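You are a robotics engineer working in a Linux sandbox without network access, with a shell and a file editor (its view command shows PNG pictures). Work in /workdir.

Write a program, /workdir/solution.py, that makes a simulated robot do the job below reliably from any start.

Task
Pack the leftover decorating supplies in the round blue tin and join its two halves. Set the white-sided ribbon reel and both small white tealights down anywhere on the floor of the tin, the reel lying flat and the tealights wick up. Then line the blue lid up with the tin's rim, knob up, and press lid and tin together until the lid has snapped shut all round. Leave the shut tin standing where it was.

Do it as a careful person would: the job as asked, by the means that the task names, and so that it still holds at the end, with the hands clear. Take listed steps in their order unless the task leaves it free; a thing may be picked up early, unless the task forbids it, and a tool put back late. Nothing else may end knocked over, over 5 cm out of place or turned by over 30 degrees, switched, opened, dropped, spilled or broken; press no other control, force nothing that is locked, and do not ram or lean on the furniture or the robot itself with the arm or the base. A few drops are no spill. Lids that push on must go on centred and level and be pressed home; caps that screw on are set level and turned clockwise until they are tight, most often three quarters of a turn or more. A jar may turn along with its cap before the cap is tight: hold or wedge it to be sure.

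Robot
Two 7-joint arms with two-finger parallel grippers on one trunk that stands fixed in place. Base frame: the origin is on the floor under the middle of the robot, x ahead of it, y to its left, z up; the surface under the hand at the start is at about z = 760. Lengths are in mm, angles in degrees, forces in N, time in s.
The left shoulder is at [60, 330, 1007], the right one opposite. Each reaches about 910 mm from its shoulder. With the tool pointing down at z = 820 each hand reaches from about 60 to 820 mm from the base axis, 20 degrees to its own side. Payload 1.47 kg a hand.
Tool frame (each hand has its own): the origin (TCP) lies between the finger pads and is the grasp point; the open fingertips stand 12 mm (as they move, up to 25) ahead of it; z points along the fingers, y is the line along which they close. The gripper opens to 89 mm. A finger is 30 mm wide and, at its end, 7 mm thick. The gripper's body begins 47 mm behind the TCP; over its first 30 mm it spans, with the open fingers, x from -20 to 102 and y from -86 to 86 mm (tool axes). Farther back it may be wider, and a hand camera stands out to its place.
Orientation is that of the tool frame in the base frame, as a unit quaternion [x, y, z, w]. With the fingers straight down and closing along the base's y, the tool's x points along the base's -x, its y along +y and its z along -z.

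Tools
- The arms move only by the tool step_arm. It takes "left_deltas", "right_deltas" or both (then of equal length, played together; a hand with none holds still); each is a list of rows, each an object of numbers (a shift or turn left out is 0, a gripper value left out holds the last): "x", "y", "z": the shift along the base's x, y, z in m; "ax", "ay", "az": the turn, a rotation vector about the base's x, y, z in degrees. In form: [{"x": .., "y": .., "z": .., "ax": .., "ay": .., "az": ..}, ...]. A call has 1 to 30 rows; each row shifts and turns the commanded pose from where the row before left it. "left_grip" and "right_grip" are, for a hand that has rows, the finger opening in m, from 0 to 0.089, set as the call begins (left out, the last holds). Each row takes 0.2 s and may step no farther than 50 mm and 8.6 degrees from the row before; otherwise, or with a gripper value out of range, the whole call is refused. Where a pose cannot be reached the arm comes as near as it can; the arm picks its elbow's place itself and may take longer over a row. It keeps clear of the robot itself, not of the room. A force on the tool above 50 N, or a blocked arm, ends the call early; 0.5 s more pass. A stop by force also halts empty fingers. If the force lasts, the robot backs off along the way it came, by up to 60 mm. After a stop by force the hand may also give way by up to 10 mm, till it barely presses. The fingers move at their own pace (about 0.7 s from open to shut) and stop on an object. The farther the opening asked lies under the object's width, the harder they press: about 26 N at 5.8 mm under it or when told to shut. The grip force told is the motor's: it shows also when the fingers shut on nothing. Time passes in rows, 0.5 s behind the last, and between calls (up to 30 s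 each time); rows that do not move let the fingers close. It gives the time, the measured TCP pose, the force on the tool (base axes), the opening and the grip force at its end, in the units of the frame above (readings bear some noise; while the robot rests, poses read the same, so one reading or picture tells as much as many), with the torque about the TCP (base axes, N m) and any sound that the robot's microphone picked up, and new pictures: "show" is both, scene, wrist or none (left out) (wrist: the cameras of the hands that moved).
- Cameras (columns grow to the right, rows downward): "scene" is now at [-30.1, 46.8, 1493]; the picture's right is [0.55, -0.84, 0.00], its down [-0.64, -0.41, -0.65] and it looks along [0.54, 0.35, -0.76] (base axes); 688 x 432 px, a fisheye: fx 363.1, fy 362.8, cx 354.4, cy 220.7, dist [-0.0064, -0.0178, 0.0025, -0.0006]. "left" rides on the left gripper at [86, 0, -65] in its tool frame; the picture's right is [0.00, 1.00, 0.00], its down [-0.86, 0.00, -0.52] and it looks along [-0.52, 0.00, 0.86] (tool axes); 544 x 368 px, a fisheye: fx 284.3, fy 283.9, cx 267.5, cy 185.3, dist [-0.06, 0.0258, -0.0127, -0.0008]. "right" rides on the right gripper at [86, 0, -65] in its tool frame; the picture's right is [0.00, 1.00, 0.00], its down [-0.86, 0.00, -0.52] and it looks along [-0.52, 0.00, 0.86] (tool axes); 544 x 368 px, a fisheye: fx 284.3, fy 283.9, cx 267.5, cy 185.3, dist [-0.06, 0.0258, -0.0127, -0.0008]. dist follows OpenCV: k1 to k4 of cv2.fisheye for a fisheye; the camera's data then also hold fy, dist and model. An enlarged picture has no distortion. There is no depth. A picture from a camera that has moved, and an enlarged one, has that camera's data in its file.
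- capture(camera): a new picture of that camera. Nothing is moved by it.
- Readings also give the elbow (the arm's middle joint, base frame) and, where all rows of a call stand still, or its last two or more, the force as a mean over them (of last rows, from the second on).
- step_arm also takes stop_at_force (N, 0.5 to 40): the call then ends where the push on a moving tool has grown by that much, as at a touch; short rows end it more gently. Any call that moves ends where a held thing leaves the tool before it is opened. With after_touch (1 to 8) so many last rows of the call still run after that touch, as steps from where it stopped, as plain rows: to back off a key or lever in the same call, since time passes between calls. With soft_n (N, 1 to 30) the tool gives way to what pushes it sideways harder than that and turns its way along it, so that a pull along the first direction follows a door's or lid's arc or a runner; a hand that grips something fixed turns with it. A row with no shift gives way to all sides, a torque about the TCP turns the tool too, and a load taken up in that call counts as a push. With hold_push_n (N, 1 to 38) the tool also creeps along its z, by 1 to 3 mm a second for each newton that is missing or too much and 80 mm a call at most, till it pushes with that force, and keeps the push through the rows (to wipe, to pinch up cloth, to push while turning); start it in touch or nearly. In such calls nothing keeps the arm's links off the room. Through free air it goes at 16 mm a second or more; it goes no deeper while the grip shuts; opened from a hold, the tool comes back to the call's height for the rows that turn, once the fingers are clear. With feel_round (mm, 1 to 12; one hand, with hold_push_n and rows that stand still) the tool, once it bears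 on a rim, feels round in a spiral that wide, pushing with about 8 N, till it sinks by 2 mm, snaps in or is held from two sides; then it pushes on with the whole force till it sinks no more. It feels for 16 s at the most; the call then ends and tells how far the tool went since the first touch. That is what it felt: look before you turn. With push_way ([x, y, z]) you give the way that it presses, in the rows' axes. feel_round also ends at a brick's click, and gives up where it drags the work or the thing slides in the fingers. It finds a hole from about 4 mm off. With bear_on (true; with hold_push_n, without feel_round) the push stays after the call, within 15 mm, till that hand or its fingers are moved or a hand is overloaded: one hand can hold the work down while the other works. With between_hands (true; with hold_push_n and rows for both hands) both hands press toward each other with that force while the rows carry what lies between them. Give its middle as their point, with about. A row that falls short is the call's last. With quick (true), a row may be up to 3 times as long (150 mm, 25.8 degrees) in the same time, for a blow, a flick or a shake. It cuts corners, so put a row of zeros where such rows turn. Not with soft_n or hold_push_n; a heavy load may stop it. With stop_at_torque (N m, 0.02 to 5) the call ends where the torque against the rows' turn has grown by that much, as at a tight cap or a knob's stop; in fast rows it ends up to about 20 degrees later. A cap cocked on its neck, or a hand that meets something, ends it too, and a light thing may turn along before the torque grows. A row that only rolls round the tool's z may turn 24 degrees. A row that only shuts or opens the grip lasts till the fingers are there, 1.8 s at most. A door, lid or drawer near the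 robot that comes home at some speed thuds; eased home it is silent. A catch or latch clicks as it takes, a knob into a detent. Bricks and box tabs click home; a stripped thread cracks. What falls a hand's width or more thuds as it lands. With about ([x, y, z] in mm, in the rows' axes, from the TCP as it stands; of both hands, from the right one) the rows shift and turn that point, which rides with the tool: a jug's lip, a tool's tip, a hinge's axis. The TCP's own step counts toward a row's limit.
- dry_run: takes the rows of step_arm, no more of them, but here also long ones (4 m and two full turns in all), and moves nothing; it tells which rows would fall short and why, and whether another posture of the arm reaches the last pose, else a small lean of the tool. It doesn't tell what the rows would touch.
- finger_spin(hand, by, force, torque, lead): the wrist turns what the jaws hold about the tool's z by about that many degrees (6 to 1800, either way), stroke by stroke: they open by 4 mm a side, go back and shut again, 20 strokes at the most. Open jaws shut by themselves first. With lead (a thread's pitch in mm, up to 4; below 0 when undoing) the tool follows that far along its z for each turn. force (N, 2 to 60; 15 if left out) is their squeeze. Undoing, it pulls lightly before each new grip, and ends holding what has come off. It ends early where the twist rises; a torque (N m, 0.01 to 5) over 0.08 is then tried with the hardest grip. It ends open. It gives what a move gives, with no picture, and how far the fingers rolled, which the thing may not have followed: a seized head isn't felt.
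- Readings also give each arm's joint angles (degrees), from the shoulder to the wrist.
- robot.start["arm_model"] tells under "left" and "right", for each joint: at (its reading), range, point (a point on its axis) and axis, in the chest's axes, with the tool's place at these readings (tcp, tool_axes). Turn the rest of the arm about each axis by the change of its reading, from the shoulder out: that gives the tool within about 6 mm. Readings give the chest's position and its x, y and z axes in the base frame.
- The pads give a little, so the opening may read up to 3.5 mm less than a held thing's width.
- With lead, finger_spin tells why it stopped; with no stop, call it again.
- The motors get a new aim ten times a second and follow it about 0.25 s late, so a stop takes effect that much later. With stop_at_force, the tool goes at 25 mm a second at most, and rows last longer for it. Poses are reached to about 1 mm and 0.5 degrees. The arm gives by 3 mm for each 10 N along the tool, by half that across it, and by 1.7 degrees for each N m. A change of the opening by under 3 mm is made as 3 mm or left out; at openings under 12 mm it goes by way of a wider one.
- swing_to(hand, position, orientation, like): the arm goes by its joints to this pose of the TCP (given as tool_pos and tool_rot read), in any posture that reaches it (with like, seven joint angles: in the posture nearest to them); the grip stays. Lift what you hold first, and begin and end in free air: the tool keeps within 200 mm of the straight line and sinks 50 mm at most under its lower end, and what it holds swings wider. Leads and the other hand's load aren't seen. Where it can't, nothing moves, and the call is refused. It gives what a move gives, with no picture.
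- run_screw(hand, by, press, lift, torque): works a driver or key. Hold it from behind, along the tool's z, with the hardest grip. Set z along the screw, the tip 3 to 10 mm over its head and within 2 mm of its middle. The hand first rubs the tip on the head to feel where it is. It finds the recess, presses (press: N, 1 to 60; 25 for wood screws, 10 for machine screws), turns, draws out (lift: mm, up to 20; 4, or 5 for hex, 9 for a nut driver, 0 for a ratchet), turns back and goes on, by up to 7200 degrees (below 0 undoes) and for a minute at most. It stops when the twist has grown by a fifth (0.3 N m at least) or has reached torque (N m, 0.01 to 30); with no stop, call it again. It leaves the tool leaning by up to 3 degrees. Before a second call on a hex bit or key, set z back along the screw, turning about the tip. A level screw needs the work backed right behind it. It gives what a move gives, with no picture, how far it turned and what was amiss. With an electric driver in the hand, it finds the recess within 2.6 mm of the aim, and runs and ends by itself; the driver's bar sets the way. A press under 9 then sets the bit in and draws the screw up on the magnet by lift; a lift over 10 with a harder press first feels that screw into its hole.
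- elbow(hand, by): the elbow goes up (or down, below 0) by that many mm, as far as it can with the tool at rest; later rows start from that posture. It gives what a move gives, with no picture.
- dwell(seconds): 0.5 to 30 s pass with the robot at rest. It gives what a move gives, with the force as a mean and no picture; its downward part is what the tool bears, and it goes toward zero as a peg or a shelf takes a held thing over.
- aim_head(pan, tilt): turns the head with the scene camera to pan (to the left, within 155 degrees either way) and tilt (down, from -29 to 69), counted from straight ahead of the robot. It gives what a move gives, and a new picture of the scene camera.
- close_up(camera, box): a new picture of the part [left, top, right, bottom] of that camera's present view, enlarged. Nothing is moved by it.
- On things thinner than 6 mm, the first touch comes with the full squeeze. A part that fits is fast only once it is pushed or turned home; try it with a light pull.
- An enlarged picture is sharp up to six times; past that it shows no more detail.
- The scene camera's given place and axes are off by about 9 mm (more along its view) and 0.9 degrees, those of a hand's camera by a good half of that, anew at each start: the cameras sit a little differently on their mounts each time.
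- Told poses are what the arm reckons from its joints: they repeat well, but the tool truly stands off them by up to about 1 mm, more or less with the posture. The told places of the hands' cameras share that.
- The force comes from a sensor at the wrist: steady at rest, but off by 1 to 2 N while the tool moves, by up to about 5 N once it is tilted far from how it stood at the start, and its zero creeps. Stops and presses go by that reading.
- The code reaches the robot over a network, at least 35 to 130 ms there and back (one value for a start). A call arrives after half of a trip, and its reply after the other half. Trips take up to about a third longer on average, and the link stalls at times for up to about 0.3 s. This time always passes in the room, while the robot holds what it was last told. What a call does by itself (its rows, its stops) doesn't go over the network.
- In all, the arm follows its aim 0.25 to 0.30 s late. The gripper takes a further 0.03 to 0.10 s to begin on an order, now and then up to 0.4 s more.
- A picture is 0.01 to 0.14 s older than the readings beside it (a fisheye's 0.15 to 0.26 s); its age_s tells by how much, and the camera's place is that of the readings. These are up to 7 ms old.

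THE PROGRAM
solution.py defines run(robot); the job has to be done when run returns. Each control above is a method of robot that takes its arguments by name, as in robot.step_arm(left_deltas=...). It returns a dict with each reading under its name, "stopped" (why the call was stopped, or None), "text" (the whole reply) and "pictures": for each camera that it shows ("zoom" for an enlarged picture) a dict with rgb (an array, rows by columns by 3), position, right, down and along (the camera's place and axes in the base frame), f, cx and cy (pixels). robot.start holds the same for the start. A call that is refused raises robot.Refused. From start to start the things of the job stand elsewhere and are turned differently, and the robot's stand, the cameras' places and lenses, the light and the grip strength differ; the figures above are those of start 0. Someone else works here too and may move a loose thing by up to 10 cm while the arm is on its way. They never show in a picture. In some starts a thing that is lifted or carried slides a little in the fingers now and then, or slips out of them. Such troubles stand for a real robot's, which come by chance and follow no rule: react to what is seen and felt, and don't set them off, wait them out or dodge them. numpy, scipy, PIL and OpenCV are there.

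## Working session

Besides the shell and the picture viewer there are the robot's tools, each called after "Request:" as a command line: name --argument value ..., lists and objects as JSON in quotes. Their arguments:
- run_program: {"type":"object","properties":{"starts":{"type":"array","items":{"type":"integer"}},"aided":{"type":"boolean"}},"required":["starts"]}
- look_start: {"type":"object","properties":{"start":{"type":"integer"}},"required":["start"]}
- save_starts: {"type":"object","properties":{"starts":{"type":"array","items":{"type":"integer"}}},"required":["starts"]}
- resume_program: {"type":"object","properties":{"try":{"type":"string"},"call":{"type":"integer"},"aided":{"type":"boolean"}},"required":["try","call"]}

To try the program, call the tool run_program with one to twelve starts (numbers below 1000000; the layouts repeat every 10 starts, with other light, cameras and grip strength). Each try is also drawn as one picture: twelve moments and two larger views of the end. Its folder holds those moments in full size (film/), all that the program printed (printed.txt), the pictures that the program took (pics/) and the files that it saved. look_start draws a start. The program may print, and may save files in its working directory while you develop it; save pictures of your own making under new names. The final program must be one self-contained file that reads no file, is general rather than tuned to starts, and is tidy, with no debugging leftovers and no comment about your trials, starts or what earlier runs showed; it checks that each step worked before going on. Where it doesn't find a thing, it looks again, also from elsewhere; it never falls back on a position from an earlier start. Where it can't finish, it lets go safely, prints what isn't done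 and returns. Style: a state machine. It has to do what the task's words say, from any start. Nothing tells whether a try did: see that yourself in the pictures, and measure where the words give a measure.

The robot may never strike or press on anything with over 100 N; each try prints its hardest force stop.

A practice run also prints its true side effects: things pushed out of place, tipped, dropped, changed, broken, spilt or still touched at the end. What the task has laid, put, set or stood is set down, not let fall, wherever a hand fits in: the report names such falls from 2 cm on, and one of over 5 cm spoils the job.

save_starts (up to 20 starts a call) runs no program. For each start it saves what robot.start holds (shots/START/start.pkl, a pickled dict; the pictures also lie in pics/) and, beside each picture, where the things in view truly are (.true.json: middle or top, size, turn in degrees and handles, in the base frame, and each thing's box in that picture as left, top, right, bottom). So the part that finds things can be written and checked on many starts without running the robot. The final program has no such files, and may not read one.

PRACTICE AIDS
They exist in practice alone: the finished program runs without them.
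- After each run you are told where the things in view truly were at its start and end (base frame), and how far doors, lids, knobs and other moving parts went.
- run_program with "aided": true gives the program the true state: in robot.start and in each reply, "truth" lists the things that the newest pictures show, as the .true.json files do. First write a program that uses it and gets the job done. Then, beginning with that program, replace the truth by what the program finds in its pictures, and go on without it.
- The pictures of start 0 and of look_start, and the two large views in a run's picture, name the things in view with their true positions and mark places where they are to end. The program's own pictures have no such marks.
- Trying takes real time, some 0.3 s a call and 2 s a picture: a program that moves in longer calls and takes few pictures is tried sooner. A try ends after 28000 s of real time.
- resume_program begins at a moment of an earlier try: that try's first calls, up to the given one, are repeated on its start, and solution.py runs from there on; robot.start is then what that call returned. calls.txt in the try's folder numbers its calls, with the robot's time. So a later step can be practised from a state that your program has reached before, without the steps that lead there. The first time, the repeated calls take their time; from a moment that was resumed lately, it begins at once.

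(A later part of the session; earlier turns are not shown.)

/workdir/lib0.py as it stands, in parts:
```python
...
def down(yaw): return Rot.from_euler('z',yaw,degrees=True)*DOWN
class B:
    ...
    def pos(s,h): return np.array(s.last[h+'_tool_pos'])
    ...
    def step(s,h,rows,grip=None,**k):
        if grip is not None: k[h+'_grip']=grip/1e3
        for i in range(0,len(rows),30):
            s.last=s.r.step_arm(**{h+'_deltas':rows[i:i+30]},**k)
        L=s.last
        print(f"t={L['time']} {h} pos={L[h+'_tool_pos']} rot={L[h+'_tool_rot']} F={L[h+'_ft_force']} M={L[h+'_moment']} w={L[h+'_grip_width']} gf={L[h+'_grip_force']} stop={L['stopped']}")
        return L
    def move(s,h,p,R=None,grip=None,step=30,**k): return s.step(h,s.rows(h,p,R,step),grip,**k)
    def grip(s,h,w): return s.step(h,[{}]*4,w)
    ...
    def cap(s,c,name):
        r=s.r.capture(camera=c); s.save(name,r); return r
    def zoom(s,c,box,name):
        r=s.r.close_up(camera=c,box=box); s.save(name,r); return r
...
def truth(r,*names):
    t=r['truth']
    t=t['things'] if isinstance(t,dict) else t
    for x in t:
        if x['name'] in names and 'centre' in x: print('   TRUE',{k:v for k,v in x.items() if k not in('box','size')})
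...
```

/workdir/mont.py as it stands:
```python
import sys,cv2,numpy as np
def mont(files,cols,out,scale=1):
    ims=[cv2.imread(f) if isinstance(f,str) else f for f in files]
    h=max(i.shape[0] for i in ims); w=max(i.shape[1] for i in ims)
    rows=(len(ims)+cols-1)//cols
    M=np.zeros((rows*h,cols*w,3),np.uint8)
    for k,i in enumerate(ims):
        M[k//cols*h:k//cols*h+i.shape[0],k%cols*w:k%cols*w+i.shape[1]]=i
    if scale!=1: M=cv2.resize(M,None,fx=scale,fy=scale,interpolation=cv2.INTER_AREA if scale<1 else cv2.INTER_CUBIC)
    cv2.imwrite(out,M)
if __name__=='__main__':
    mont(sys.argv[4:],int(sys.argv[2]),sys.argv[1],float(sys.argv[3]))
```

```bash
cd /workdir; grep -v "left_mean\|right_mean" runs/004_start0/printed.txt | sed 's/rot=\[[^]]*\] //' | cut -c1-170 | head -100
```

```text
t=2.2 right pos=[400.4, -300.2, 949.9] F=[0.2, 0.1, 0.2] M=[-0.01, 0.03, -0.01] w=88.7 gf=0.0 stop=None
t=6.3 left pos=[360.4, 430.2, 879.3] F=[0.4, -0.1, 0.0] M=[0.01, 0.06, 0.0] w=88.7 gf=0.1 stop=None
t=7.2 left pos=[361.8, 430.3, 880.3] F=[0.2, 0.1, 0.0] M=[0.0, 0.02, 0.0] w=88.7 gf=0.2 stop=None
t=8.6 left pos=[360.1, 429.4, 808.3] F=[0.5, -0.1, -0.3] M=[0.03, 0.07, 0.0] w=88.7 gf=0.0 stop=None
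t=10.5 left pos=[361.3, 430.7, 778.5] F=[0.3, 0.1, -0.2] M=[0.0, 0.04, 0.0] w=88.7 gf=0.0 stop=None
t=12.3 left pos=[360.8, 430.9, 778.6] F=[0.0, 0.3, -0.3] M=[-0.05, 0.0, 0.0] w=73.9 gf=1.9 stop=stopped in row 4 (left hand): the held thing left the tool; the commanded 
   >> stopped in row 4 (left hand): the held thing left the tool; the commanded pose is now the measured one
t=14.0 left pos=[360.1, 430.2, 861.0] F=[0.0, -0.1, -0.2] M=[0.01, 0.0, -0.01] w=72.8 gf=0.1 stop=None
   TRUE {'name': 'ribbon reel', 'centre': [360.0, 431.0, 771.0], 'yaw': 91.0, 'tilt': 0, 'foot_top_z': [760.0, 782.0]}
   TRUE {'name': 'tealight', 'centre': [534.0, 462.0, 768.0], 'yaw': -170.0, 'tilt': 0, 'foot_top_z': [760.0, 777.0]}
   TRUE {'name': 'tealight', 'centre': [598.0, -88.0, 768.0], 'yaw': -87.0, 'tilt': 0, 'foot_top_z': [760.0, 777.0]}
t=17.4 left pos=[469.7, 58.7, 858.3] F=[0.3, 0.0, 0.1] M=[-0.01, 0.04, 0.0] w=72.8 gf=0.0 stop=None
t=18.2 left pos=[469.6, 60.1, 860.7] F=[0.3, 0.1, -0.1] M=[-0.01, 0.05, 0.0] w=72.8 gf=0.0 stop=None
t=21.8 left pos=[468.5, 60.7, 790.0] F=[0.0, -0.2, -0.2] M=[0.04, -0.01, -0.01] w=72.8 gf=0.0 stop=None
t=24.1 left pos=[469.1, 59.9, 782.0] F=[-0.1, -0.2, 0.5] M=[0.02, -0.01, 0.01] w=72.8 gf=0.2 stop=stopped in row 8 (left hand): the force on the tool changed by as much a
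   >> stopped in row 8 (left hand): the force on the tool changed by as much as was asked; the commanded pose now lies on the row's line, as far along as the tool got
t=25.8 left pos=[469.1, 60.0, 782.0] F=[-0.1, -0.2, 0.0] M=[0.03, -0.01, 0.0] w=88.7 gf=0.1 stop=None
t=27.9 left pos=[469.0, 60.5, 880.1] F=[-0.2, -0.5, -0.1] M=[0.06, -0.02, 0.0] w=88.7 gf=0.2 stop=None
   TRUE {'name': 'ribbon reel', 'centre': [360.0, 431.0, 771.0], 'yaw': 91.0, 'tilt': 0, 'foot_top_z': [760.0, 782.0]}
   TRUE {'name': 'tealight', 'centre': [534.0, 462.0, 768.0], 'yaw': -170.0, 'tilt': 0, 'foot_top_z': [760.0, 777.0]}
   TRUE {'name': 'tealight', 'centre': [598.0, -88.0, 768.0], 'yaw': -87.0, 'tilt': 0, 'foot_top_z': [760.0, 777.0]}
   TRUE {'name': 'craft tin', 'centre': [495.0, 60.0, 785.0], 'yaw': -82.0, 'tilt': 0, 'foot_top_z': [760.0, 810.0]}
t=31.5 left pos=[533.5, 462.2, 879.5] F=[0.2, -0.3, 0.0] M=[0.05, 0.02, 0.0] w=51.6 gf=0.1 stop=None
t=32.3 left pos=[534.4, 461.7, 880.6] F=[0.0, -0.1, 0.0] M=[0.02, 0.0, -0.01] w=51.6 gf=0.0 stop=None
t=33.8 left pos=[533.6, 462.2, 816.9] F=[0.0, 0.4, -0.2] M=[-0.06, -0.01, 0.0] w=51.6 gf=0.1 stop=None
t=35.8 left pos=[534.0, 461.8, 787.7] F=[0.0, 0.1, 0.1] M=[-0.02, -0.01, 0.0] w=51.6 gf=0.1 stop=None
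t=37.5 left pos=[534.2, 461.6, 787.8] F=[-0.2, 0.1, -0.3] M=[-0.02, -0.03, 0.0] w=38.0 gf=25.2 stop=None
t=39.0 left pos=[533.6, 462.2, 860.3] F=[-0.2, 0.0, -0.4] M=[-0.01, -0.03, 0.0] w=38.0 gf=25.4 stop=None
   TRUE {'name': 'ribbon reel', 'centre': [360.0, 431.0, 771.0], 'yaw': 91.0, 'tilt': 0, 'foot_top_z': [760.0, 782.0]}
   TRUE {'name': 'tealight', 'centre': [534.0, 462.0, 841.0], 'yaw': -170.0, 'tilt': 0, 'foot_top_z': [833.0, 850.0]}
   TRUE {'name': 'tealight', 'centre': [598.0, -88.0, 768.0], 'yaw': -87.0, 'tilt': 0, 'foot_top_z': [760.0, 777.0]}
t=42.4 left pos=[531.2, 95.1, 859.6] F=[-0.4, -0.6, -0.3] M=[0.07, -0.04, 0.0] w=38.0 gf=25.7 stop=None
t=43.3 left pos=[531.6, 96.3, 860.8] F=[0.0, 0.2, -0.4] M=[-0.03, 0.0, -0.01] w=38.0 gf=25.3 stop=None
t=46.5 left pos=[530.1, 96.5, 799.0] F=[0.1, 0.0, 0.1] M=[0.01, 0.01, -0.01] w=38.0 gf=25.8 stop=None
t=48.4 left pos=[530.1, 96.5, 791.9] F=[0.2, 0.5, 0.9] M=[-0.07, 0.05, 0.0] w=38.0 gf=25.1 stop=stopped in row 6 (left hand): the force on the tool changed by as much as 
   >> stopped in row 6 (left hand): the force on the tool changed by as much as was asked; the commanded pose now lies on the row's line, as far along as the tool got
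t=50.1 left pos=[530.1, 96.5, 791.9] F=[0.0, 0.3, 0.4] M=[-0.04, 0.0, -0.01] w=51.6 gf=0.3 stop=None
t=52.0 left pos=[531.3, 95.6, 880.7] F=[-0.5, -0.3, 0.0] M=[0.04, -0.08, -0.01] w=51.6 gf=0.0 stop=None
   TRUE {'name': 'ribbon reel', 'centre': [360.0, 431.0, 771.0], 'yaw': 91.0, 'tilt': 0, 'foot_top_z': [760.0, 782.0]}
   TRUE {'name': 'tealight', 'centre': [530.0, 97.0, 772.0], 'yaw': -170.0, 'tilt': 0, 'foot_top_z': [764.0, 781.0]}
   TRUE {'name': 'tealight', 'centre': [598.0, -88.0, 768.0], 'yaw': -87.0, 'tilt': 0, 'foot_top_z': [760.0, 777.0]}
   TRUE {'name': 'craft tin', 'centre': [495.0, 60.0, 785.0], 'yaw': -82.0, 'tilt': 0, 'foot_top_z': [760.0, 810.0]}
t=54.8 left pos=[400.1, 330.2, 949.1] F=[-0.1, -0.1, -0.1] M=[0.03, -0.01, 0.0] w=51.6 gf=0.1 stop=None
t=57.4 right pos=[598.5, -88.3, 879.8] F=[0.0, 0.2, 0.2] M=[-0.01, -0.02, 0.0] w=51.9 gf=0.1 stop=None
t=58.2 right pos=[597.6, -87.5, 880.6] F=[0.0, 0.1, 0.1] M=[-0.01, 0.0, 0.0] w=51.9 gf=0.1 stop=None
t=59.6 right pos=[598.0, -89.0, 816.9] F=[0.0, 0.0, -0.2] M=[0.0, -0.01, 0.0] w=51.9 gf=0.1 stop=None
t=61.0 right pos=[598.2, -88.3, 815.4] F=[-1.3, -0.3, 2.1] M=[0.04, -0.06, 0.01] w=51.9 gf=0.3 stop=stopped in row 2 (right hand): the force on the tool changed by as muc
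t=62.7 right pos=[599.2, -86.9, 817.9] F=[0.6, 1.6, 3.3] M=[0.03, -0.12, 0.0] w=31.6 gf=0.9 stop=None
t=64.1 right pos=[596.7, -89.7, 856.1] F=[0.1, 0.1, -0.1] M=[-0.01, 0.01, -0.01] w=31.3 gf=0.0 stop=None
   TRUE {'name': 'ribbon reel', 'centre': [360.0, 431.0, 771.0], 'yaw': 91.0, 'tilt': 0, 'foot_top_z': [760.0, 782.0]}
   TRUE {'name': 'tealight', 'centre': [530.0, 97.0, 772.0], 'yaw': -170.0, 'tilt': 0, 'foot_top_z': [764.0, 781.0]}
   TRUE {'name': 'tealight', 'centre': [598.0, -88.0, 768.0], 'yaw': -87.0, 'tilt': 0, 'foot_top_z': [760.0, 777.0]}
t=65.8 right pos=[532.0, 23.3, 861.2] F=[0.1, 0.2, -0.4] M=[-0.04, -0.01, 0.0] w=31.3 gf=0.1 stop=None
t=66.7 right pos=[530.3, 23.9, 859.9] F=[0.1, 0.2, -0.2] M=[-0.03, 0.01, 0.0] w=31.3 gf=0.0 stop=None
t=70.1 right pos=[530.5, 24.2, 798.2] F=[-0.1, 0.0, 0.1] M=[0.0, -0.03, -0.01] w=31.3 gf=0.0 stop=None
t=72.3 right pos=[531.6, 25.0, 788.9] F=[-0.6, -0.6, 2.6] M=[0.01, -0.02, 0.03] w=30.7 gf=0.1 stop=None
t=74.2 right pos=[531.5, 24.8, 787.1] F=[0.0, 0.1, 0.0] M=[-0.01, -0.01, 0.0] w=51.9 gf=0.1 stop=None
t=76.3 right pos=[531.0, 24.1, 880.5] F=[-0.2, 0.0, -0.3] M=[0.0, -0.05, -0.01] w=51.9 gf=0.1 stop=None
   TRUE {'name': 'ribbon reel', 'centre': [360.0, 431.0, 771.0], 'yaw': 91.0, 'tilt': 0, 'foot_top_z': [760.0, 782.0]}
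   TRUE {'name': 'tealight', 'centre': [530.0, 97.0, 772.0], 'yaw': -170.0, 'tilt': 0, 'foot_top_z': [764.0, 781.0]}
   TRUE {'name': 'tealight', 'centre': [598.0, -88.0, 768.0], 'yaw': -87.0, 'tilt': 0, 'foot_top_z': [760.0, 777.0]}
   TRUE {'name': 'craft tin', 'centre': [495.0, 60.0, 785.0], 'yaw': -82.0, 'tilt': 0, 'foot_top_z': [760.0, 810.0]}
t=78.5 right pos=[460.3, -139.7, 880.1] F=[-0.3, 0.0, 0.0] M=[0.0, -0.04, -0.02] w=44.7 gf=0.0 stop=None
t=79.3 right pos=[459.8, -140.1, 879.6] F=[-0.3, -0.1, -0.2] M=[0.01, -0.06, -0.02] w=44.7 gf=0.0 stop=None
t=83.1 right pos=[460.0, -140.2, 805.2] F=[-0.2, 0.2, 0.0] M=[-0.03, -0.04, 0.0] w=44.7 gf=0.1 stop=None
t=84.8 right pos=[460.4, -140.2, 802.0] F=[0.0, 0.2, 0.3] M=[-0.02, -0.04, 0.0] w=44.7 gf=0.0 stop=stopped in row 5 (right hand): the force on the tool changed by as much
   >> stopped in row 5 (right hand): the force on the tool changed by as much as was asked; the commanded pose now lies on the row's line, as far along as the tool got
t=85.6 right pos=[460.4, -140.3, 807.2] F=[0.0, 0.0, -0.1] M=[0.01, -0.01, -0.01] w=44.7 gf=0.1 stop=None
t=87.5 right pos=[460.5, -140.3, 807.2] F=[-0.8, -0.2, 1.0] M=[-0.17, -0.02, -0.1] w=21.2 gf=25.9 stop=None
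t=89.0 right pos=[460.0, -140.0, 879.8] F=[-0.2, 0.2, -1.0] M=[-0.04, -0.03, -0.01] w=21.2 gf=25.8 stop=None
   TRUE {'name': 'lid', 'centre': [460.0, -140.0, 849.0], 'yaw': -89.0, 'tilt': 0, 'foot_top_z': [832.0, 867.0], 'handles': [[460.0, -140.0, 862.0]]}
t=91.2 right pos=[494.5, 60.7, 879.5] F=[-0.4, -0.1, -0.5] M=[0.0, -0.06, -0.01] w=21.2 gf=26.4 stop=None
t=92.0 right pos=[495.3, 59.1, 880.3] F=[-0.2, 0.2, -1.1] M=[-0.03, -0.03, 0.0] w=21.2 gf=25.9 stop=None
   TRUE {'name': 'craft tin', 'centre': [495.0, 60.0, 785.0], 'yaw': -82.0, 'tilt': 0, 'foot_top_z': [760.0, 810.0]}
   TRUE {'name': 'lid', 'centre': [495.0, 59.0, 850.0], 'yaw': -90.0, 'tilt': 0, 'foot_top_z': [833.0, 867.0], 'handles': [[495.0, 59.0, 862.0]]}
t=93.4 right pos=[494.5, 61.2, 857.8] F=[-0.3, 0.0, -0.9] M=[0.0, -0.06, 0.0] w=21.2 gf=26.3 stop=None
   TRUE {'name': 'craft tin', 'centre': [495.0, 60.0, 785.0], 'yaw': -82.0, 'tilt': 0, 'foot_top_z': [760.0, 810.0]}
   TRUE {'name': 'lid', 'centre': [494.0, 61.0, 827.0], 'yaw': -90.0, 'tilt': 0, 'foot_top_z': [810.0, 845.0], 'handles': [[494.0, 61.0, 840.0]]}
t=94.9 right pos=[494.6, 60.9, 856.6] F=[-0.1, 0.1, -1.0] M=[-0.01, -0.02, 0.0] w=21.2 gf=26.2 stop=None
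t=96.4 right pos=[494.8, 61.0, 856.3] F=[0.1, 0.0, -1.0] M=[0.01, 0.0, 0.0] w=21.2 gf=25.8 stop=None
t=97.8 right pos=[494.8, 60.9, 855.2] F=[-0.1, -0.1, -0.9] M=[0.02, -0.02, 0.0] w=21.2 gf=26.3 stop=None
t=99.3 right pos=[494.9, 60.8, 853.7] F=[-0.2, -0.1, -0.9] M=[0.02, -0.03, 0.01] w=21.2 gf=26.2 stop=None
t=100.7 right pos=[494.9, 60.8, 853.3] F=[-0.2, 0.0, -0.8] M=[0.01, -0.04, 0.01] w=21.2 gf=26.0 stop=None
t=102.2 right pos=[494.9, 60.6, 851.6] F=[0.0, 0.0, -0.9] M=[0.01, -0.01, 0.0] w=21.2 gf=26.2 stop=None
t=103.6 right pos=[494.9, 60.7, 851.2] F=[-0.1, 0.0, -0.9] M=[0.01, -0.02, 0.01] w=21.2 gf=26.0 stop=None
t=105.1 right pos=[494.8, 60.7, 849.8] F=[0.0, -0.2, -1.0] M=[0.05, -0.01, 0.02] w=21.2 gf=26.0 stop=None
t=106.6 right pos=[495.0, 60.8, 849.1] F=[0.0, -0.3, -0.9] M=[0.06, -0.01, 0.01] w=21.2 gf=25.6 stop=None
t=108.0 right pos=[495.0, 60.8, 847.7] F=[0.0, -0.2, -1.0] M=[0.04, -0.02, 0.01] w=21.2 gf=26.3 stop=None
t=109.5 right pos=[494.9, 60.8, 847.2] F=[0.0, -0.2, -1.0] M=[0.05, -0.02, 0.01] w=21.2 gf=26.1 stop=None
t=110.9 right pos=[495.2, 60.6, 846.1] F=[0.1, -0.2, -1.0] M=[0.01, -0.01, 0.01] w=21.2 gf=26.3 stop=None
t=112.4 right pos=[495.1, 60.4, 844.6] F=[0.2, -0.2, -0.8] M=[0.02, 0.01, 0.0] w=21.2 gf=26.0 stop=None
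t=113.8 right pos=[495.2, 60.4, 844.5] F=[0.1, 0.0, -0.4] M=[0.0, 0.0, 0.0] w=21.2 gf=25.6 stop=None
t=115.3 right pos=[495.3, 60.5, 844.4] F=[0.1, -0.2, 2.1] M=[0.02, 0.01, 0.01] w=21.2 gf=26.2 stop=None
t=116.7 right pos=[495.4, 60.6, 844.3] F=[-0.2, -0.6, 3.9] M=[0.0, 0.02, 0.01] w=21.2 gf=26.4 stop=None
t=118.2 right pos=[495.5, 60.6, 844.2] F=[-0.9, -1.2, 5.5] M=[-0.02, 0.02, 0.01] w=21.2 gf=26.2 stop=None
t=119.6 right pos=[495.1, 60.4, 843.4] F=[-0.7, -1.8, 5.6] M=[-0.02, -0.02, 0.01] w=21.2 gf=26.0 stop=None
   >> heard: snap
t=121.1 right pos=[495.1, 60.5, 843.4] F=[-2.4, -2.0, 7.4] M=[-0.06, -0.01, -0.01] w=21.2 gf=26.4 stop=None
t=122.5 right pos=[495.2, 60.5, 843.4] F=[-3.0, -2.9, 9.0] M=[-0.05, 0.02, 0.0] w=21.2 gf=26.4 stop=None
t=124.0 right pos=[495.2, 60.5, 843.4] F=[-3.9, -3.4, 10.6] M=[-0.09, 0.01, 0.0] w=21.2 gf=25.9 stop=None
```

```bash
cd /workdir; R=runs/004_start0; python3 mont.py v/a.png 4 0.8 $R/reel_low_left.png $R/reel_at_left.png $R/reel_held_left.png $R/t1_held_left.png $R/t1_set_left.png $R/t2_hover_right.png $R/t2_low_right.png $R/t2_at_right.png $R/lid_at_right.png $R/lid_held_right.png $R/lid_over_right.png $R/lid_on_right.png
```

```text
(no output)
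```

View /workdir/v/a.png

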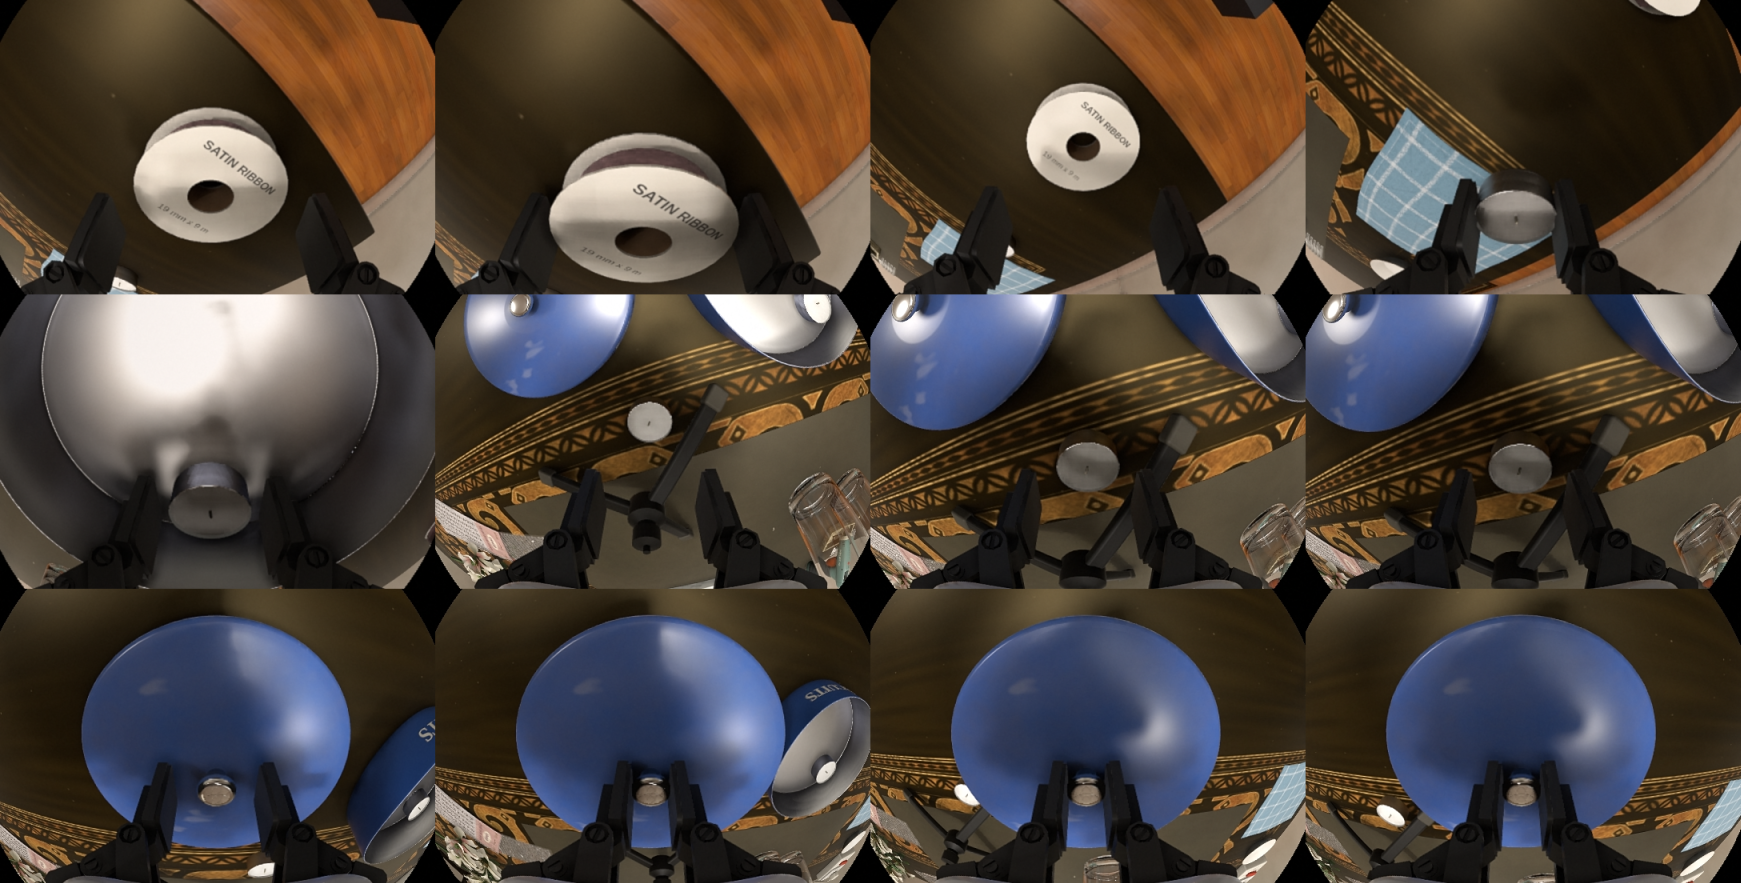

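```bash
cd /workdir; cat >> lib0.py <<'E'
def things(r,name):
    t=r['truth']
    t=t['things'] if isinstance(t,dict) else t
    return [x for x in t if x['name']==name and 'centre' in x]
def tipof(w): return 55*np.sqrt(1-((w/2-9)/55)**2)-29.9
E
cat lib0.py > solution.py; cat >> solution.py <<'E'
def run(robot):
    b=B(robot); h='left'
    src=things(robot.start,'ribbon reel')[0]['centre'][:2]
    k=0
    for ztip,ws in [(763,[83,79,76,73]),(760.8,[83,79,76,73]),(768,[83,79,76,73]),(774,[83,79,76,73]),(760.8,[73]),(763,[73]),(770,[73])]:
        print('=====',ztip,ws)
        b.move(h,[*src,840],down(45),grip=89); 
        src=things(b.cap(h,'x'),'ribbon reel')[0]['centre'][:2]
        b.move(h,[*src,805],down(45))
        b.move(h,[*src,ztip+tipof(80)],down(45),step=8,stop_at_force=6)
        for w in ws:
            L=b.grip(h,w)
            truth(b.cap(h,f'k{k}_w{w}'),'ribbon reel')
        b.move(h,b.pos(h)+[0,0,15],step=5)
        truth(b.cap(h,f'k{k}_up'),'ribbon reel')
        b.move(h,b.pos(h)+[0,0,-17],step=3,stop_at_force=3)
        b.grip(h,89)
        b.move(h,b.pos(h)+[0,0,40],step=15)
        k+=1
E
```

```text
(no output)
```

Request:
run_program --starts '[0]' --aided true

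```text
start 0: the program ran to its end; ended at 104 s after 101 calls; force stops 0; side effects: none; picture: runs/005_start0/film.png
truly, at the start (base frame, mm): ribbon reel middle [361.0, 430.0, 771.0], turned 94.0 degrees; craft tin top [495.0, 60.0, 764.0], turned -82.0 degrees; tealight middle [534.0, 462.0, 768.0], turned -170.0 degrees; tealight middle [598.0, -88.0, 768.0], turned -87.0 degrees; craft tin middle [495.0, 60.0, 785.0], turned -82.0 degrees; lid middle [460.0, -140.0, 777.0], turned -90.0 degrees; table tripod middle [664.0, -116.0, 827.0], turned 8.0 degrees; tripod leg middle [621.0, -59.0, 786.0], turned to -0.0 degrees (shut 0.0, open 62.0); tripod leg middle [637.0, -182.0, 786.0], turned to -0.0 degrees (shut 0.0, open 62.0); tripod leg middle [736.0, -106.0, 786.0], turned to -0.0 degrees (shut 0.0, open 62.0)
truly, at the end (base frame, mm): ribbon reel middle [363.0, 434.0, 771.0], turned 90.0 degrees; craft tin top [495.0, 60.0, 764.0], turned -82.0 degrees; tealight middle [534.0, 462.0, 768.0], turned -170.0 degrees; tealight middle [598.0, -88.0, 768.0], turned -87.0 degrees; craft tin middle [495.0, 60.0, 785.0], turned -82.0 degrees; lid middle [460.0, -140.0, 777.0], turned -90.0 degrees; table tripod middle [664.0, -116.0, 827.0], turned 8.0 degrees; polishing cloth middle [678.0, 483.0, 761.0], its own corners [[571.0, 580.0, 761.0], [579.0, 383.0, 761.0], [778.0, 390.0, 761.0], [770.0, 587.0, 761.0]], 100% lying open; tripod leg middle [621.0, -59.0, 786.0], turned to -0.0 degrees (shut 0.0, open 62.0); tripod leg middle [637.0, -182.0, 786.0], turned to -0.0 degrees (shut 0.0, open 62.0); tripod leg middle [736.0, -106.0, 786.0], turned to -0.0 degrees (shut 0.0, open 62.0)
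truly, parts that move: tripod leg turns from 0 (shut) to 62 (open) degrees: -0 at the start, -0 to -0 on the way, -0 at the end; tripod leg turns from 0 (shut) to 62 (open) degrees: -0 at the start, -0 to -0 on the way, -0 at the end; tripod leg turns from 0 (shut) to 62 (open) degrees: -0 at the start, -0 to -0 on the way, -0 at the end
 held thing left the tool; the commanded pose is now the measured one
   TRUE {'name': 'ribbon reel', 'centre': [363.0, 435.0, 771.0], 'yaw': 90.0, 'tilt': 0, 'foot_top_z': [760.0, 782.0]}
t=87.7 left pos=[362.4, 434.1, 792.8] rot=[-0.38, 0.925, 0.0, 0.001] F=[-0.3, 0.7, -0.4] M=[-0.11, -0.03, -0.01] w=73.7 gf=1.9 stop=None
   TRUE {'name': 'ribbon reel', 'centre': [363.0, 435.0, 786.0], 'yaw': 90.0, 'tilt': 0, 'foot_top_z': [774.0, 797.0]}
t=89.9 left pos=[362.6, 434.0, 777.7] rot=[-0.38, 0.925, 0.001, 0.0] F=[-0.3, 0.2, 0.8] M=[-0.07, 0.0, -0.01] w=73.7 gf=2.3 stop=stopped in row 6 (left hand): the force on the tool changed by as much as was asked; the commanded pose now lies on the row's line, as far along as the tool got
t=91.5 left pos=[362.6, 434.0, 777.8] rot=[-0.38, 0.925, 0.001, 0.0] F=[-0.2, 0.2, -0.1] M=[-0.02, -0.02, 0.0] w=88.4 gf=0.2 stop=None
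t=92.8 left pos=[362.3, 434.1, 817.8] rot=[-0.38, 0.925, 0.0, 0.001] F=[0.1, 0.3, -0.3] M=[-0.04, 0.01, -0.01] w=88.4 gf=0.0 stop=None
===== 770 [73]
t=93.7 left pos=[363.2, 434.6, 839.9] rot=[-0.384, 0.923, 0.001, 0.0] F=[0.0, 0.4, -0.3] M=[-0.07, 0.0, -0.01] w=88.4 gf=0.0 stop=None
t=94.8 left pos=[362.5, 434.7, 805.0] rot=[-0.384, 0.923, 0.001, -0.001] F=[0.2, 0.6, 0.0] M=[-0.08, 0.02, -0.01] w=88.4 gf=0.1 stop=None
t=96.3 left pos=[363.5, 435.5, 786.0] rot=[-0.38, 0.925, 0.0, -0.001] F=[0.1, 0.3, -0.1] M=[-0.05, 0.01, -0.01] w=88.4 gf=0.1 stop=None
t=97.9 left pos=[363.7, 435.4, 786.7] rot=[-0.38, 0.925, 0.001, 0.0] F=[-0.3, 0.0, 2.5] M=[-0.03, 0.0, -0.01] w=73.7 gf=2.9 stop=None
   TRUE {'name': 'ribbon reel', 'centre': [363.0, 435.0, 771.0], 'yaw': 90.0, 'tilt': 0, 'foot_top_z': [760.0, 782.0]}
t=99.3 left pos=[363.5, 434.0, 800.6] rot=[-0.38, 0.925, 0.001, 0.0] F=[0.2, 0.0, -0.3] M=[0.0, 0.03, -0.01] w=73.1 gf=2.1 stop=None
   TRUE {'name': 'ribbon reel', 'centre': [363.0, 433.0, 784.0], 'yaw': 90.0, 'tilt': 0, 'foot_top_z': [773.0, 795.0]}
t=101.4 left pos=[363.7, 434.6, 786.9] rot=[-0.38, 0.925, 0.0, -0.001] F=[-0.6, 0.3, 1.9] M=[-0.03, 0.07, -0.01] w=73.1 gf=1.6 stop=stopped in row 6 (left hand): the force on the tool changed by as much as was asked; the commanded pose now lies on the row's line, as far along as the tool got
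t=103.2 left pos=[363.9, 434.6, 786.9] rot=[-0.38, 0.925, 0.001, 0.0] F=[0.1, 0.0, 0.1] M=[-0.01, 0.01, -0.01] w=88.7 gf=0.1 stop=None
t=104.4 left pos=[363.4, 434.2, 827.2] rot=[-0.38, 0.925, 0.001, 0.0] F=[-0.4, 0.1, -0.1] M=[-0.01, -0.05, -0.01] w=88.7 gf=0.0 stop=None
```

```bash
cd /workdir; cat runs/005_start0/printed.txt | sed "s/rot=\[[^]]*\] //; s/M=\[[^]]*\] //; s/'name': //; s/stop=None//" | cut -c1-150 | grep -v "w=88.7"
```

```text
===== 763 [83, 79, 76, 73]
t=7.2 left pos=[360.8, 430.0, 778.8] F=[0.1, 0.2, -0.1] w=82.9 gf=0.1 
   TRUE {'ribbon reel', 'centre': [361.0, 430.0, 771.0], 'yaw': 94.0, 'tilt': 0, 'foot_top_z': [760.0, 782.0]}
t=8.7 left pos=[360.8, 430.0, 778.8] F=[0.1, 0.1, 0.0] w=78.9 gf=0.0 
   TRUE {'ribbon reel', 'centre': [361.0, 430.0, 771.0], 'yaw': 94.0, 'tilt': 0, 'foot_top_z': [760.0, 782.0]}
t=10.2 left pos=[361.0, 430.1, 778.5] F=[0.4, 0.0, 0.4] w=77.1 gf=1.2 stop=stopped in row 4 (left hand): the held thing left the tool; the commanded p
   TRUE {'ribbon reel', 'centre': [361.0, 430.0, 771.0], 'yaw': 94.0, 'tilt': 0, 'foot_top_z': [760.0, 782.0]}
t=11.8 left pos=[361.2, 429.8, 778.4] F=[0.3, 0.3, -0.1] w=73.1 gf=1.1 stop=stopped in row 4 (left hand): the held thing left the tool; the commanded 
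   TRUE {'ribbon reel', 'centre': [361.0, 430.0, 771.0], 'yaw': 92.0, 'tilt': 0, 'foot_top_z': [760.0, 782.0]}
t=13.1 left pos=[361.3, 430.4, 793.0] F=[-0.2, 0.0, -0.4] w=73.1 gf=1.4 
   TRUE {'ribbon reel', 'centre': [361.0, 431.0, 786.0], 'yaw': 92.0, 'tilt': 0, 'foot_top_z': [775.0, 797.0]}
t=15.3 left pos=[360.9, 430.5, 777.8] F=[-0.3, 0.4, 0.4] w=73.7 gf=1.7 stop=stopped in row 6 (left hand): the force on the tool changed by as much as 
===== 760.8 [83, 79, 76, 73]
t=23.8 left pos=[360.9, 431.0, 777.1] F=[0.0, -0.2, -0.2] w=82.9 gf=0.1 
   TRUE {'ribbon reel', 'centre': [361.0, 431.0, 771.0], 'yaw': 92.0, 'tilt': 0, 'foot_top_z': [760.0, 782.0]}
t=25.4 left pos=[360.9, 431.0, 777.2] F=[0.0, -0.1, 0.0] w=78.9 gf=0.0 
   TRUE {'ribbon reel', 'centre': [361.0, 431.0, 771.0], 'yaw': 92.0, 'tilt': 0, 'foot_top_z': [760.0, 782.0]}
t=26.9 left pos=[360.9, 431.0, 777.5] F=[-0.2, -0.2, 0.7] w=76.8 gf=2.0 
   TRUE {'ribbon reel', 'centre': [361.0, 431.0, 771.0], 'yaw': 92.0, 'tilt': 0, 'foot_top_z': [760.0, 782.0]}
t=28.7 left pos=[360.9, 431.3, 777.8] F=[-0.1, 0.6, 2.0] w=73.9 gf=3.7 stop=stopped in row 4 (left hand): the held thing left the tool; the commanded 
   TRUE {'ribbon reel', 'centre': [362.0, 432.0, 771.0], 'yaw': 91.0, 'tilt': 0, 'foot_top_z': [760.0, 782.0]}
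t=30.0 left pos=[360.5, 431.4, 792.6] F=[0.0, -0.2, -0.2] w=73.1 gf=1.5 
   TRUE {'ribbon reel', 'centre': [361.0, 432.0, 786.0], 'yaw': 91.0, 'tilt': 0, 'foot_top_z': [775.0, 797.0]}
t=32.2 left pos=[361.1, 431.4, 777.7] F=[0.5, 0.4, -0.2] w=73.1 gf=1.4 stop=stopped in row 6 (left hand): the force on the tool changed by as much as 
===== 768 [83, 79, 76, 73]
t=40.3 left pos=[361.1, 432.1, 783.5] F=[-0.3, 0.1, 0.0] w=82.9 gf=0.0 
   TRUE {'ribbon reel', 'centre': [362.0, 432.0, 771.0], 'yaw': 91.0, 'tilt': 0, 'foot_top_z': [760.0, 782.0]}
t=41.9 left pos=[361.1, 432.1, 783.5] F=[-0.2, 0.4, 0.0] w=78.9 gf=0.0 
   TRUE {'ribbon reel', 'centre': [362.0, 432.0, 771.0], 'yaw': 91.0, 'tilt': 0, 'foot_top_z': [760.0, 782.0]}
t=43.4 left pos=[361.2, 432.1, 783.7] F=[-0.3, 0.2, 0.7] w=76.3 gf=1.6 
   TRUE {'ribbon reel', 'centre': [362.0, 432.0, 771.0], 'yaw': 91.0, 'tilt': 0, 'foot_top_z': [760.0, 782.0]}
t=45.1 left pos=[361.3, 432.3, 784.2] F=[0.1, 0.6, 0.1] w=73.7 gf=4.4 stop=stopped in row 4 (left hand): the held thing left the tool; the commanded p
   TRUE {'ribbon reel', 'centre': [362.0, 433.0, 771.0], 'yaw': 90.0, 'tilt': 0, 'foot_top_z': [760.0, 782.0]}
t=46.5 left pos=[361.5, 432.4, 799.5] F=[0.0, 0.1, -0.4] w=72.5 gf=2.1 
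   TRUE {'ribbon reel', 'centre': [362.0, 433.0, 786.0], 'yaw': 90.0, 'tilt': 0, 'foot_top_z': [775.0, 797.0]}
t=48.7 left pos=[361.3, 432.5, 784.0] F=[-0.2, 0.3, -0.1] w=72.5 gf=2.6 stop=stopped in row 6 (left hand): the force on the tool changed by as much as
t=50.4 left pos=[361.3, 432.5, 784.1] F=[0.0, 0.2, 0.4] w=88.4 gf=0.2 
t=51.6 left pos=[361.1, 432.2, 824.4] F=[0.9, 0.2, 0.2] w=88.4 gf=0.1 
===== 774 [83, 79, 76, 73]
t=52.5 left pos=[362.9, 431.9, 840.4] F=[0.1, 0.1, -0.1] w=88.4 gf=0.1 
t=53.7 left pos=[361.2, 433.5, 804.5] F=[-0.1, 0.2, 0.0] w=88.4 gf=0.0 
t=55.0 left pos=[362.1, 433.2, 789.0] F=[0.0, 0.1, 0.0] w=88.4 gf=0.0 
t=56.6 left pos=[362.1, 433.1, 789.2] F=[0.2, 0.4, 0.1] w=83.5 gf=0.0 
   TRUE {'ribbon reel', 'centre': [362.0, 433.0, 771.0], 'yaw': 90.0, 'tilt': 0, 'foot_top_z': [760.0, 782.0]}
t=58.4 left pos=[362.1, 433.1, 789.2] F=[0.3, 0.2, 0.2] w=79.5 gf=0.2 
   TRUE {'ribbon reel', 'centre': [362.0, 433.0, 771.0], 'yaw': 90.0, 'tilt': 0, 'foot_top_z': [760.0, 782.0]}
t=59.9 left pos=[362.1, 433.1, 789.3] F=[0.1, 0.2, 0.3] w=76.3 gf=1.9 
   TRUE {'ribbon reel', 'centre': [362.0, 433.0, 771.0], 'yaw': 90.0, 'tilt': 0, 'foot_top_z': [760.0, 782.0]}
t=61.5 left pos=[362.4, 433.3, 789.8] F=[0.4, 0.1, 1.9] w=72.5 gf=2.1 
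   TRUE {'ribbon reel', 'centre': [362.0, 433.0, 771.0], 'yaw': 90.0, 'tilt': 0, 'foot_top_z': [760.0, 782.0]}
t=63.0 left pos=[362.4, 432.9, 804.4] F=[0.1, 0.4, -0.1] w=71.9 gf=1.8 
   TRUE {'ribbon reel', 'centre': [362.0, 432.0, 786.0], 'yaw': 90.0, 'tilt': 0, 'foot_top_z': [775.0, 797.0]}
t=65.1 left pos=[362.4, 433.6, 789.5] F=[0.3, 0.7, -0.1] w=71.9 gf=1.9 stop=stopped in row 6 (left hand): the force on the tool changed by as much as 
===== 760.8 [73]
t=74.8 left pos=[362.2, 433.0, 778.6] F=[0.3, 0.2, 2.2] w=70.5 gf=4.1 stop=stopped in row 4 (left hand): the held thing left the tool; the commanded p
   TRUE {'ribbon reel', 'centre': [363.0, 434.0, 771.0], 'yaw': 90.0, 'tilt': 0, 'foot_top_z': [760.0, 782.0]}
t=76.8 left pos=[362.3, 433.3, 793.5] F=[0.8, 0.6, 0.9] w=73.1 gf=2.3 
   TRUE {'ribbon reel', 'centre': [363.0, 434.0, 771.0], 'yaw': 90.0, 'tilt': 0, 'foot_top_z': [760.0, 782.0]}
t=78.0 left pos=[362.1, 433.6, 792.7] F=[0.0, -0.1, -0.1] w=73.1 gf=1.8 stop=stopped in row 2 (left hand): the force on the tool changed by as much as
===== 763 [73]
t=86.3 left pos=[362.5, 434.0, 778.3] F=[0.0, 0.5, -0.2] w=73.7 gf=2.1 stop=stopped in row 4 (left hand): the held thing left the tool; the commanded 
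   TRUE {'ribbon reel', 'centre': [363.0, 435.0, 771.0], 'yaw': 90.0, 'tilt': 0, 'foot_top_z': [760.0, 782.0]}
t=87.7 left pos=[362.4, 434.1, 792.8] F=[-0.3, 0.7, -0.4] w=73.7 gf=1.9 
   TRUE {'ribbon reel', 'centre': [363.0, 435.0, 786.0], 'yaw': 90.0, 'tilt': 0, 'foot_top_z': [774.0, 797.0]}
t=89.9 left pos=[362.6, 434.0, 777.7] F=[-0.3, 0.2, 0.8] w=73.7 gf=2.3 stop=stopped in row 6 (left hand): the force on the tool changed by as much as 
t=91.5 left pos=[362.6, 434.0, 777.8] F=[-0.2, 0.2, -0.1] w=88.4 gf=0.2 
t=92.8 left pos=[362.3, 434.1, 817.8] F=[0.1, 0.3, -0.3] w=88.4 gf=0.0 
===== 770 [73]
t=93.7 left pos=[363.2, 434.6, 839.9] F=[0.0, 0.4, -0.3] w=88.4 gf=0.0 
t=94.8 left pos=[362.5, 434.7, 805.0] F=[0.2, 0.6, 0.0] w=88.4 gf=0.1 
t=96.3 left pos=[363.5, 435.5, 786.0] F=[0.1, 0.3, -0.1] w=88.4 gf=0.1 
t=97.9 left pos=[363.7, 435.4, 786.7] F=[-0.3, 0.0, 2.5] w=73.7 gf=2.9 
   TRUE {'ribbon reel', 'centre': [363.0, 435.0, 771.0], 'yaw': 90.0, 'tilt': 0, 'foot_top_z': [760.0, 782.0]}
t=99.3 left pos=[363.5, 434.0, 800.6] F=[0.2, 0.0, -0.3] w=73.1 gf=2.1 
   TRUE {'ribbon reel', 'centre': [363.0, 433.0, 784.0], 'yaw': 90.0, 'tilt': 0, 'foot_top_z': [773.0, 795.0]}
t=101.4 left pos=[363.7, 434.6, 786.9] F=[-0.6, 0.3, 1.9] w=73.1 gf=1.6 stop=stopped in row 6 (left hand): the force on the tool changed by as much as
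```

```bash
cd /workdir; cat lib0.py > solution.py; cat >> solution.py <<'E'
def run(robot):
    b=B(robot); h='left'
    src=things(robot.start,'ribbon reel')[0]['centre'][:2]
    k=0
    for ztip,ws in [(765,[76,72,69,66,63,60]),(765,[62]),(770,[62]),(765,[0])]:
        print('=====',ztip,ws)
        b.move(h,[*src,840],down(45),grip=89); 
        src=things(b.cap(h,'x'),'ribbon reel')[0]['centre'][:2]
        b.move(h,[*src,805],down(45))
        b.move(h,[*src,ztip+tipof(80)],down(45),step=8,stop_at_force=6)
        for w in ws:
            L=b.grip(h,w)
            L=b.step(h,[{}]*3)
            if k==0: truth(b.zoom(h,[130,140,400,368],f'k{k}_w{w}'),'ribbon reel')
        b.move(h,b.pos(h)+[0,0,15],step=5)
        truth(b.zoom(h,[130,140,400,368],f'k{k}_up'),'ribbon reel')
        b.move(h,b.pos(h)+[60,0,0],step=30)
        b.move(h,b.pos(h)+[-60,0,0],step=30)
        truth(b.cap(h,f'k{k}_up2'),'ribbon reel')
        b.move(h,b.pos(h)+[0,0,-17],step=3,stop_at_force=3)
        b.grip(h,89)
        truth(b.zoom(h,[130,140,400,368],f'k{k}_open'),'ribbon reel')
        b.move(h,b.pos(h)+[0,0,40],step=15)
        k+=1
E
```

```text
(no output)
```

Request:
run_program --starts '[0]' --aided true

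```text
start 0: the program ran to its end; ended at 81 s after 76 calls; force stops 0; side effects: none; picture: runs/006_start0/film.png
truly, at the start (base frame, mm): ribbon reel middle [361.0, 430.0, 771.0], turned 94.0 degrees; craft tin top [495.0, 60.0, 764.0], turned -82.0 degrees; tealight middle [534.0, 462.0, 768.0], turned -170.0 degrees; tealight middle [598.0, -88.0, 768.0], turned -87.0 degrees; craft tin middle [495.0, 60.0, 785.0], turned -82.0 degrees; lid middle [460.0, -140.0, 777.0], turned -90.0 degrees; table tripod middle [664.0, -116.0, 827.0], turned 8.0 degrees; tripod leg middle [621.0, -59.0, 786.0], turned to -0.0 degrees (shut 0.0, open 62.0); tripod leg middle [637.0, -182.0, 786.0], turned to -0.0 degrees (shut 0.0, open 62.0); tripod leg middle [736.0, -106.0, 786.0], turned to -0.0 degrees (shut 0.0, open 62.0)
truly, at the end (base frame, mm): ribbon reel middle [362.0, 429.0, 771.0], turned 90.0 degrees; craft tin top [495.0, 60.0, 764.0], turned -82.0 degrees; tealight middle [534.0, 462.0, 768.0], turned -170.0 degrees; tealight middle [598.0, -88.0, 768.0], turned -87.0 degrees; craft tin middle [495.0, 60.0, 785.0], turned -82.0 degrees; lid middle [460.0, -140.0, 777.0], turned -90.0 degrees; table tripod middle [664.0, -116.0, 827.0], turned 8.0 degrees; polishing cloth middle [678.0, 483.0, 761.0], its own corners [[571.0, 580.0, 761.0], [579.0, 383.0, 761.0], [778.0, 390.0, 761.0], [770.0, 587.0, 761.0]], 100% lying open; tripod leg middle [621.0, -59.0, 786.0], turned to -0.0 degrees (shut 0.0, open 62.0); tripod leg middle [637.0, -182.0, 786.0], turned to -0.0 degrees (shut 0.0, open 62.0); tripod leg middle [736.0, -106.0, 786.0], turned to -0.0 degrees (shut 0.0, open 62.0)
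truly, parts that move: tripod leg turns from 0 (shut) to 62 (open) degrees: -0 at the start, -0 to -0 on the way, -0 at the end; tripod leg turns from 0 (shut) to 62 (open) degrees: -0 at the start, -0 to -0 on the way, -0 at the end; tripod leg turns from 0 (shut) to 62 (open) degrees: -0 at the start, -0 to -0 on the way, -0 at the end
se now lies on the row's line, as far along as the tool got
t=64.5 left pos=[362.3, 429.4, 786.8] rot=[-0.385, 0.923, 0.003, 0.002] F=[-0.1, 0.1, 0.1] M=[-0.02, -0.01, -0.01] w=88.4 gf=0.1 stop=None
   TRUE {'name': 'ribbon reel', 'centre': [362.0, 430.0, 771.0], 'yaw': 90.0, 'tilt': 0, 'foot_top_z': [760.0, 782.0]}
t=65.8 left pos=[362.1, 429.8, 826.6] rot=[-0.385, 0.923, 0.002, 0.003] F=[0.2, 0.5, 0.0] M=[-0.07, 0.03, 0.0] w=88.4 gf=0.1 stop=None
===== 765 [0]
t=66.7 left pos=[362.2, 429.8, 840.2] rot=[-0.381, 0.925, 0.002, -0.001] F=[0.2, 0.0, -0.1] M=[-0.01, 0.02, -0.02] w=88.4 gf=0.0 stop=None
t=67.8 left pos=[361.8, 430.6, 804.5] rot=[-0.381, 0.924, -0.002, -0.001] F=[-0.1, 0.2, 0.0] M=[-0.02, -0.02, -0.01] w=88.4 gf=0.1 stop=None
t=69.4 left pos=[362.0, 430.0, 780.7] rot=[-0.384, 0.923, -0.002, -0.002] F=[-0.1, 0.6, 0.2] M=[-0.09, -0.01, 0.0] w=88.4 gf=0.1 stop=None
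t=71.3 left pos=[362.6, 429.9, 782.5] rot=[-0.384, 0.923, 0.0, 0.001] F=[-2.5, -0.3, 8.1] M=[-0.12, 0.13, -0.04] w=56.8 gf=23.6 stop=None
t=72.5 left pos=[362.6, 429.9, 782.7] rot=[-0.384, 0.923, 0.0, 0.001] F=[-2.7, -0.1, 7.7] M=[-0.1, 0.02, 0.02] w=56.3 gf=22.3 stop=None
t=73.8 left pos=[362.3, 429.7, 795.7] rot=[-0.383, 0.924, 0.0, 0.001] F=[-0.1, 0.0, -0.5] M=[0.01, -0.02, -0.01] w=56.0 gf=21.5 stop=None
   TRUE {'name': 'ribbon reel', 'centre': [362.0, 430.0, 784.0], 'yaw': 90.0, 'tilt': 0, 'foot_top_z': [773.0, 795.0]}
t=75.0 left pos=[422.8, 429.2, 795.4] rot=[-0.383, 0.924, 0.0, 0.001] F=[0.4, 0.2, -0.4] M=[-0.04, 0.07, -0.01] w=56.0 gf=21.7 stop=None
t=76.0 left pos=[362.6, 429.1, 795.6] rot=[-0.383, 0.924, -0.001, 0.001] F=[0.4, 0.2, -0.2] M=[-0.03, 0.06, -0.02] w=56.0 gf=21.8 stop=None
   TRUE {'name': 'ribbon reel', 'centre': [363.0, 429.0, 784.0], 'yaw': 90.0, 'tilt': 0, 'foot_top_z': [773.0, 795.0]}
t=78.1 left pos=[362.3, 429.2, 782.7] rot=[-0.384, 0.923, -0.001, 0.001] F=[0.4, 0.2, 0.1] M=[-0.03, 0.06, -0.01] w=56.0 gf=21.8 stop=stopped in row 6 (left hand): the force on the tool changed by as much as was asked; the commanded pose now lies on the row's line, as far along as the tool got
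t=80.0 left pos=[362.3, 429.1, 782.7] rot=[-0.384, 0.923, 0.0, 0.001] F=[0.3, 0.2, 0.2] M=[-0.02, 0.04, -0.01] w=88.7 gf=0.1 stop=None
   TRUE {'name': 'ribbon reel', 'centre': [362.0, 429.0, 771.0], 'yaw': 90.0, 'tilt': 0, 'foot_top_z': [760.0, 782.0]}
t=81.3 left pos=[362.4, 429.6, 822.4] rot=[-0.384, 0.923, -0.001, 0.001] F=[0.3, 0.6, 0.1] M=[-0.09, 0.05, -0.01] w=88.7 gf=0.1 stop=None
```

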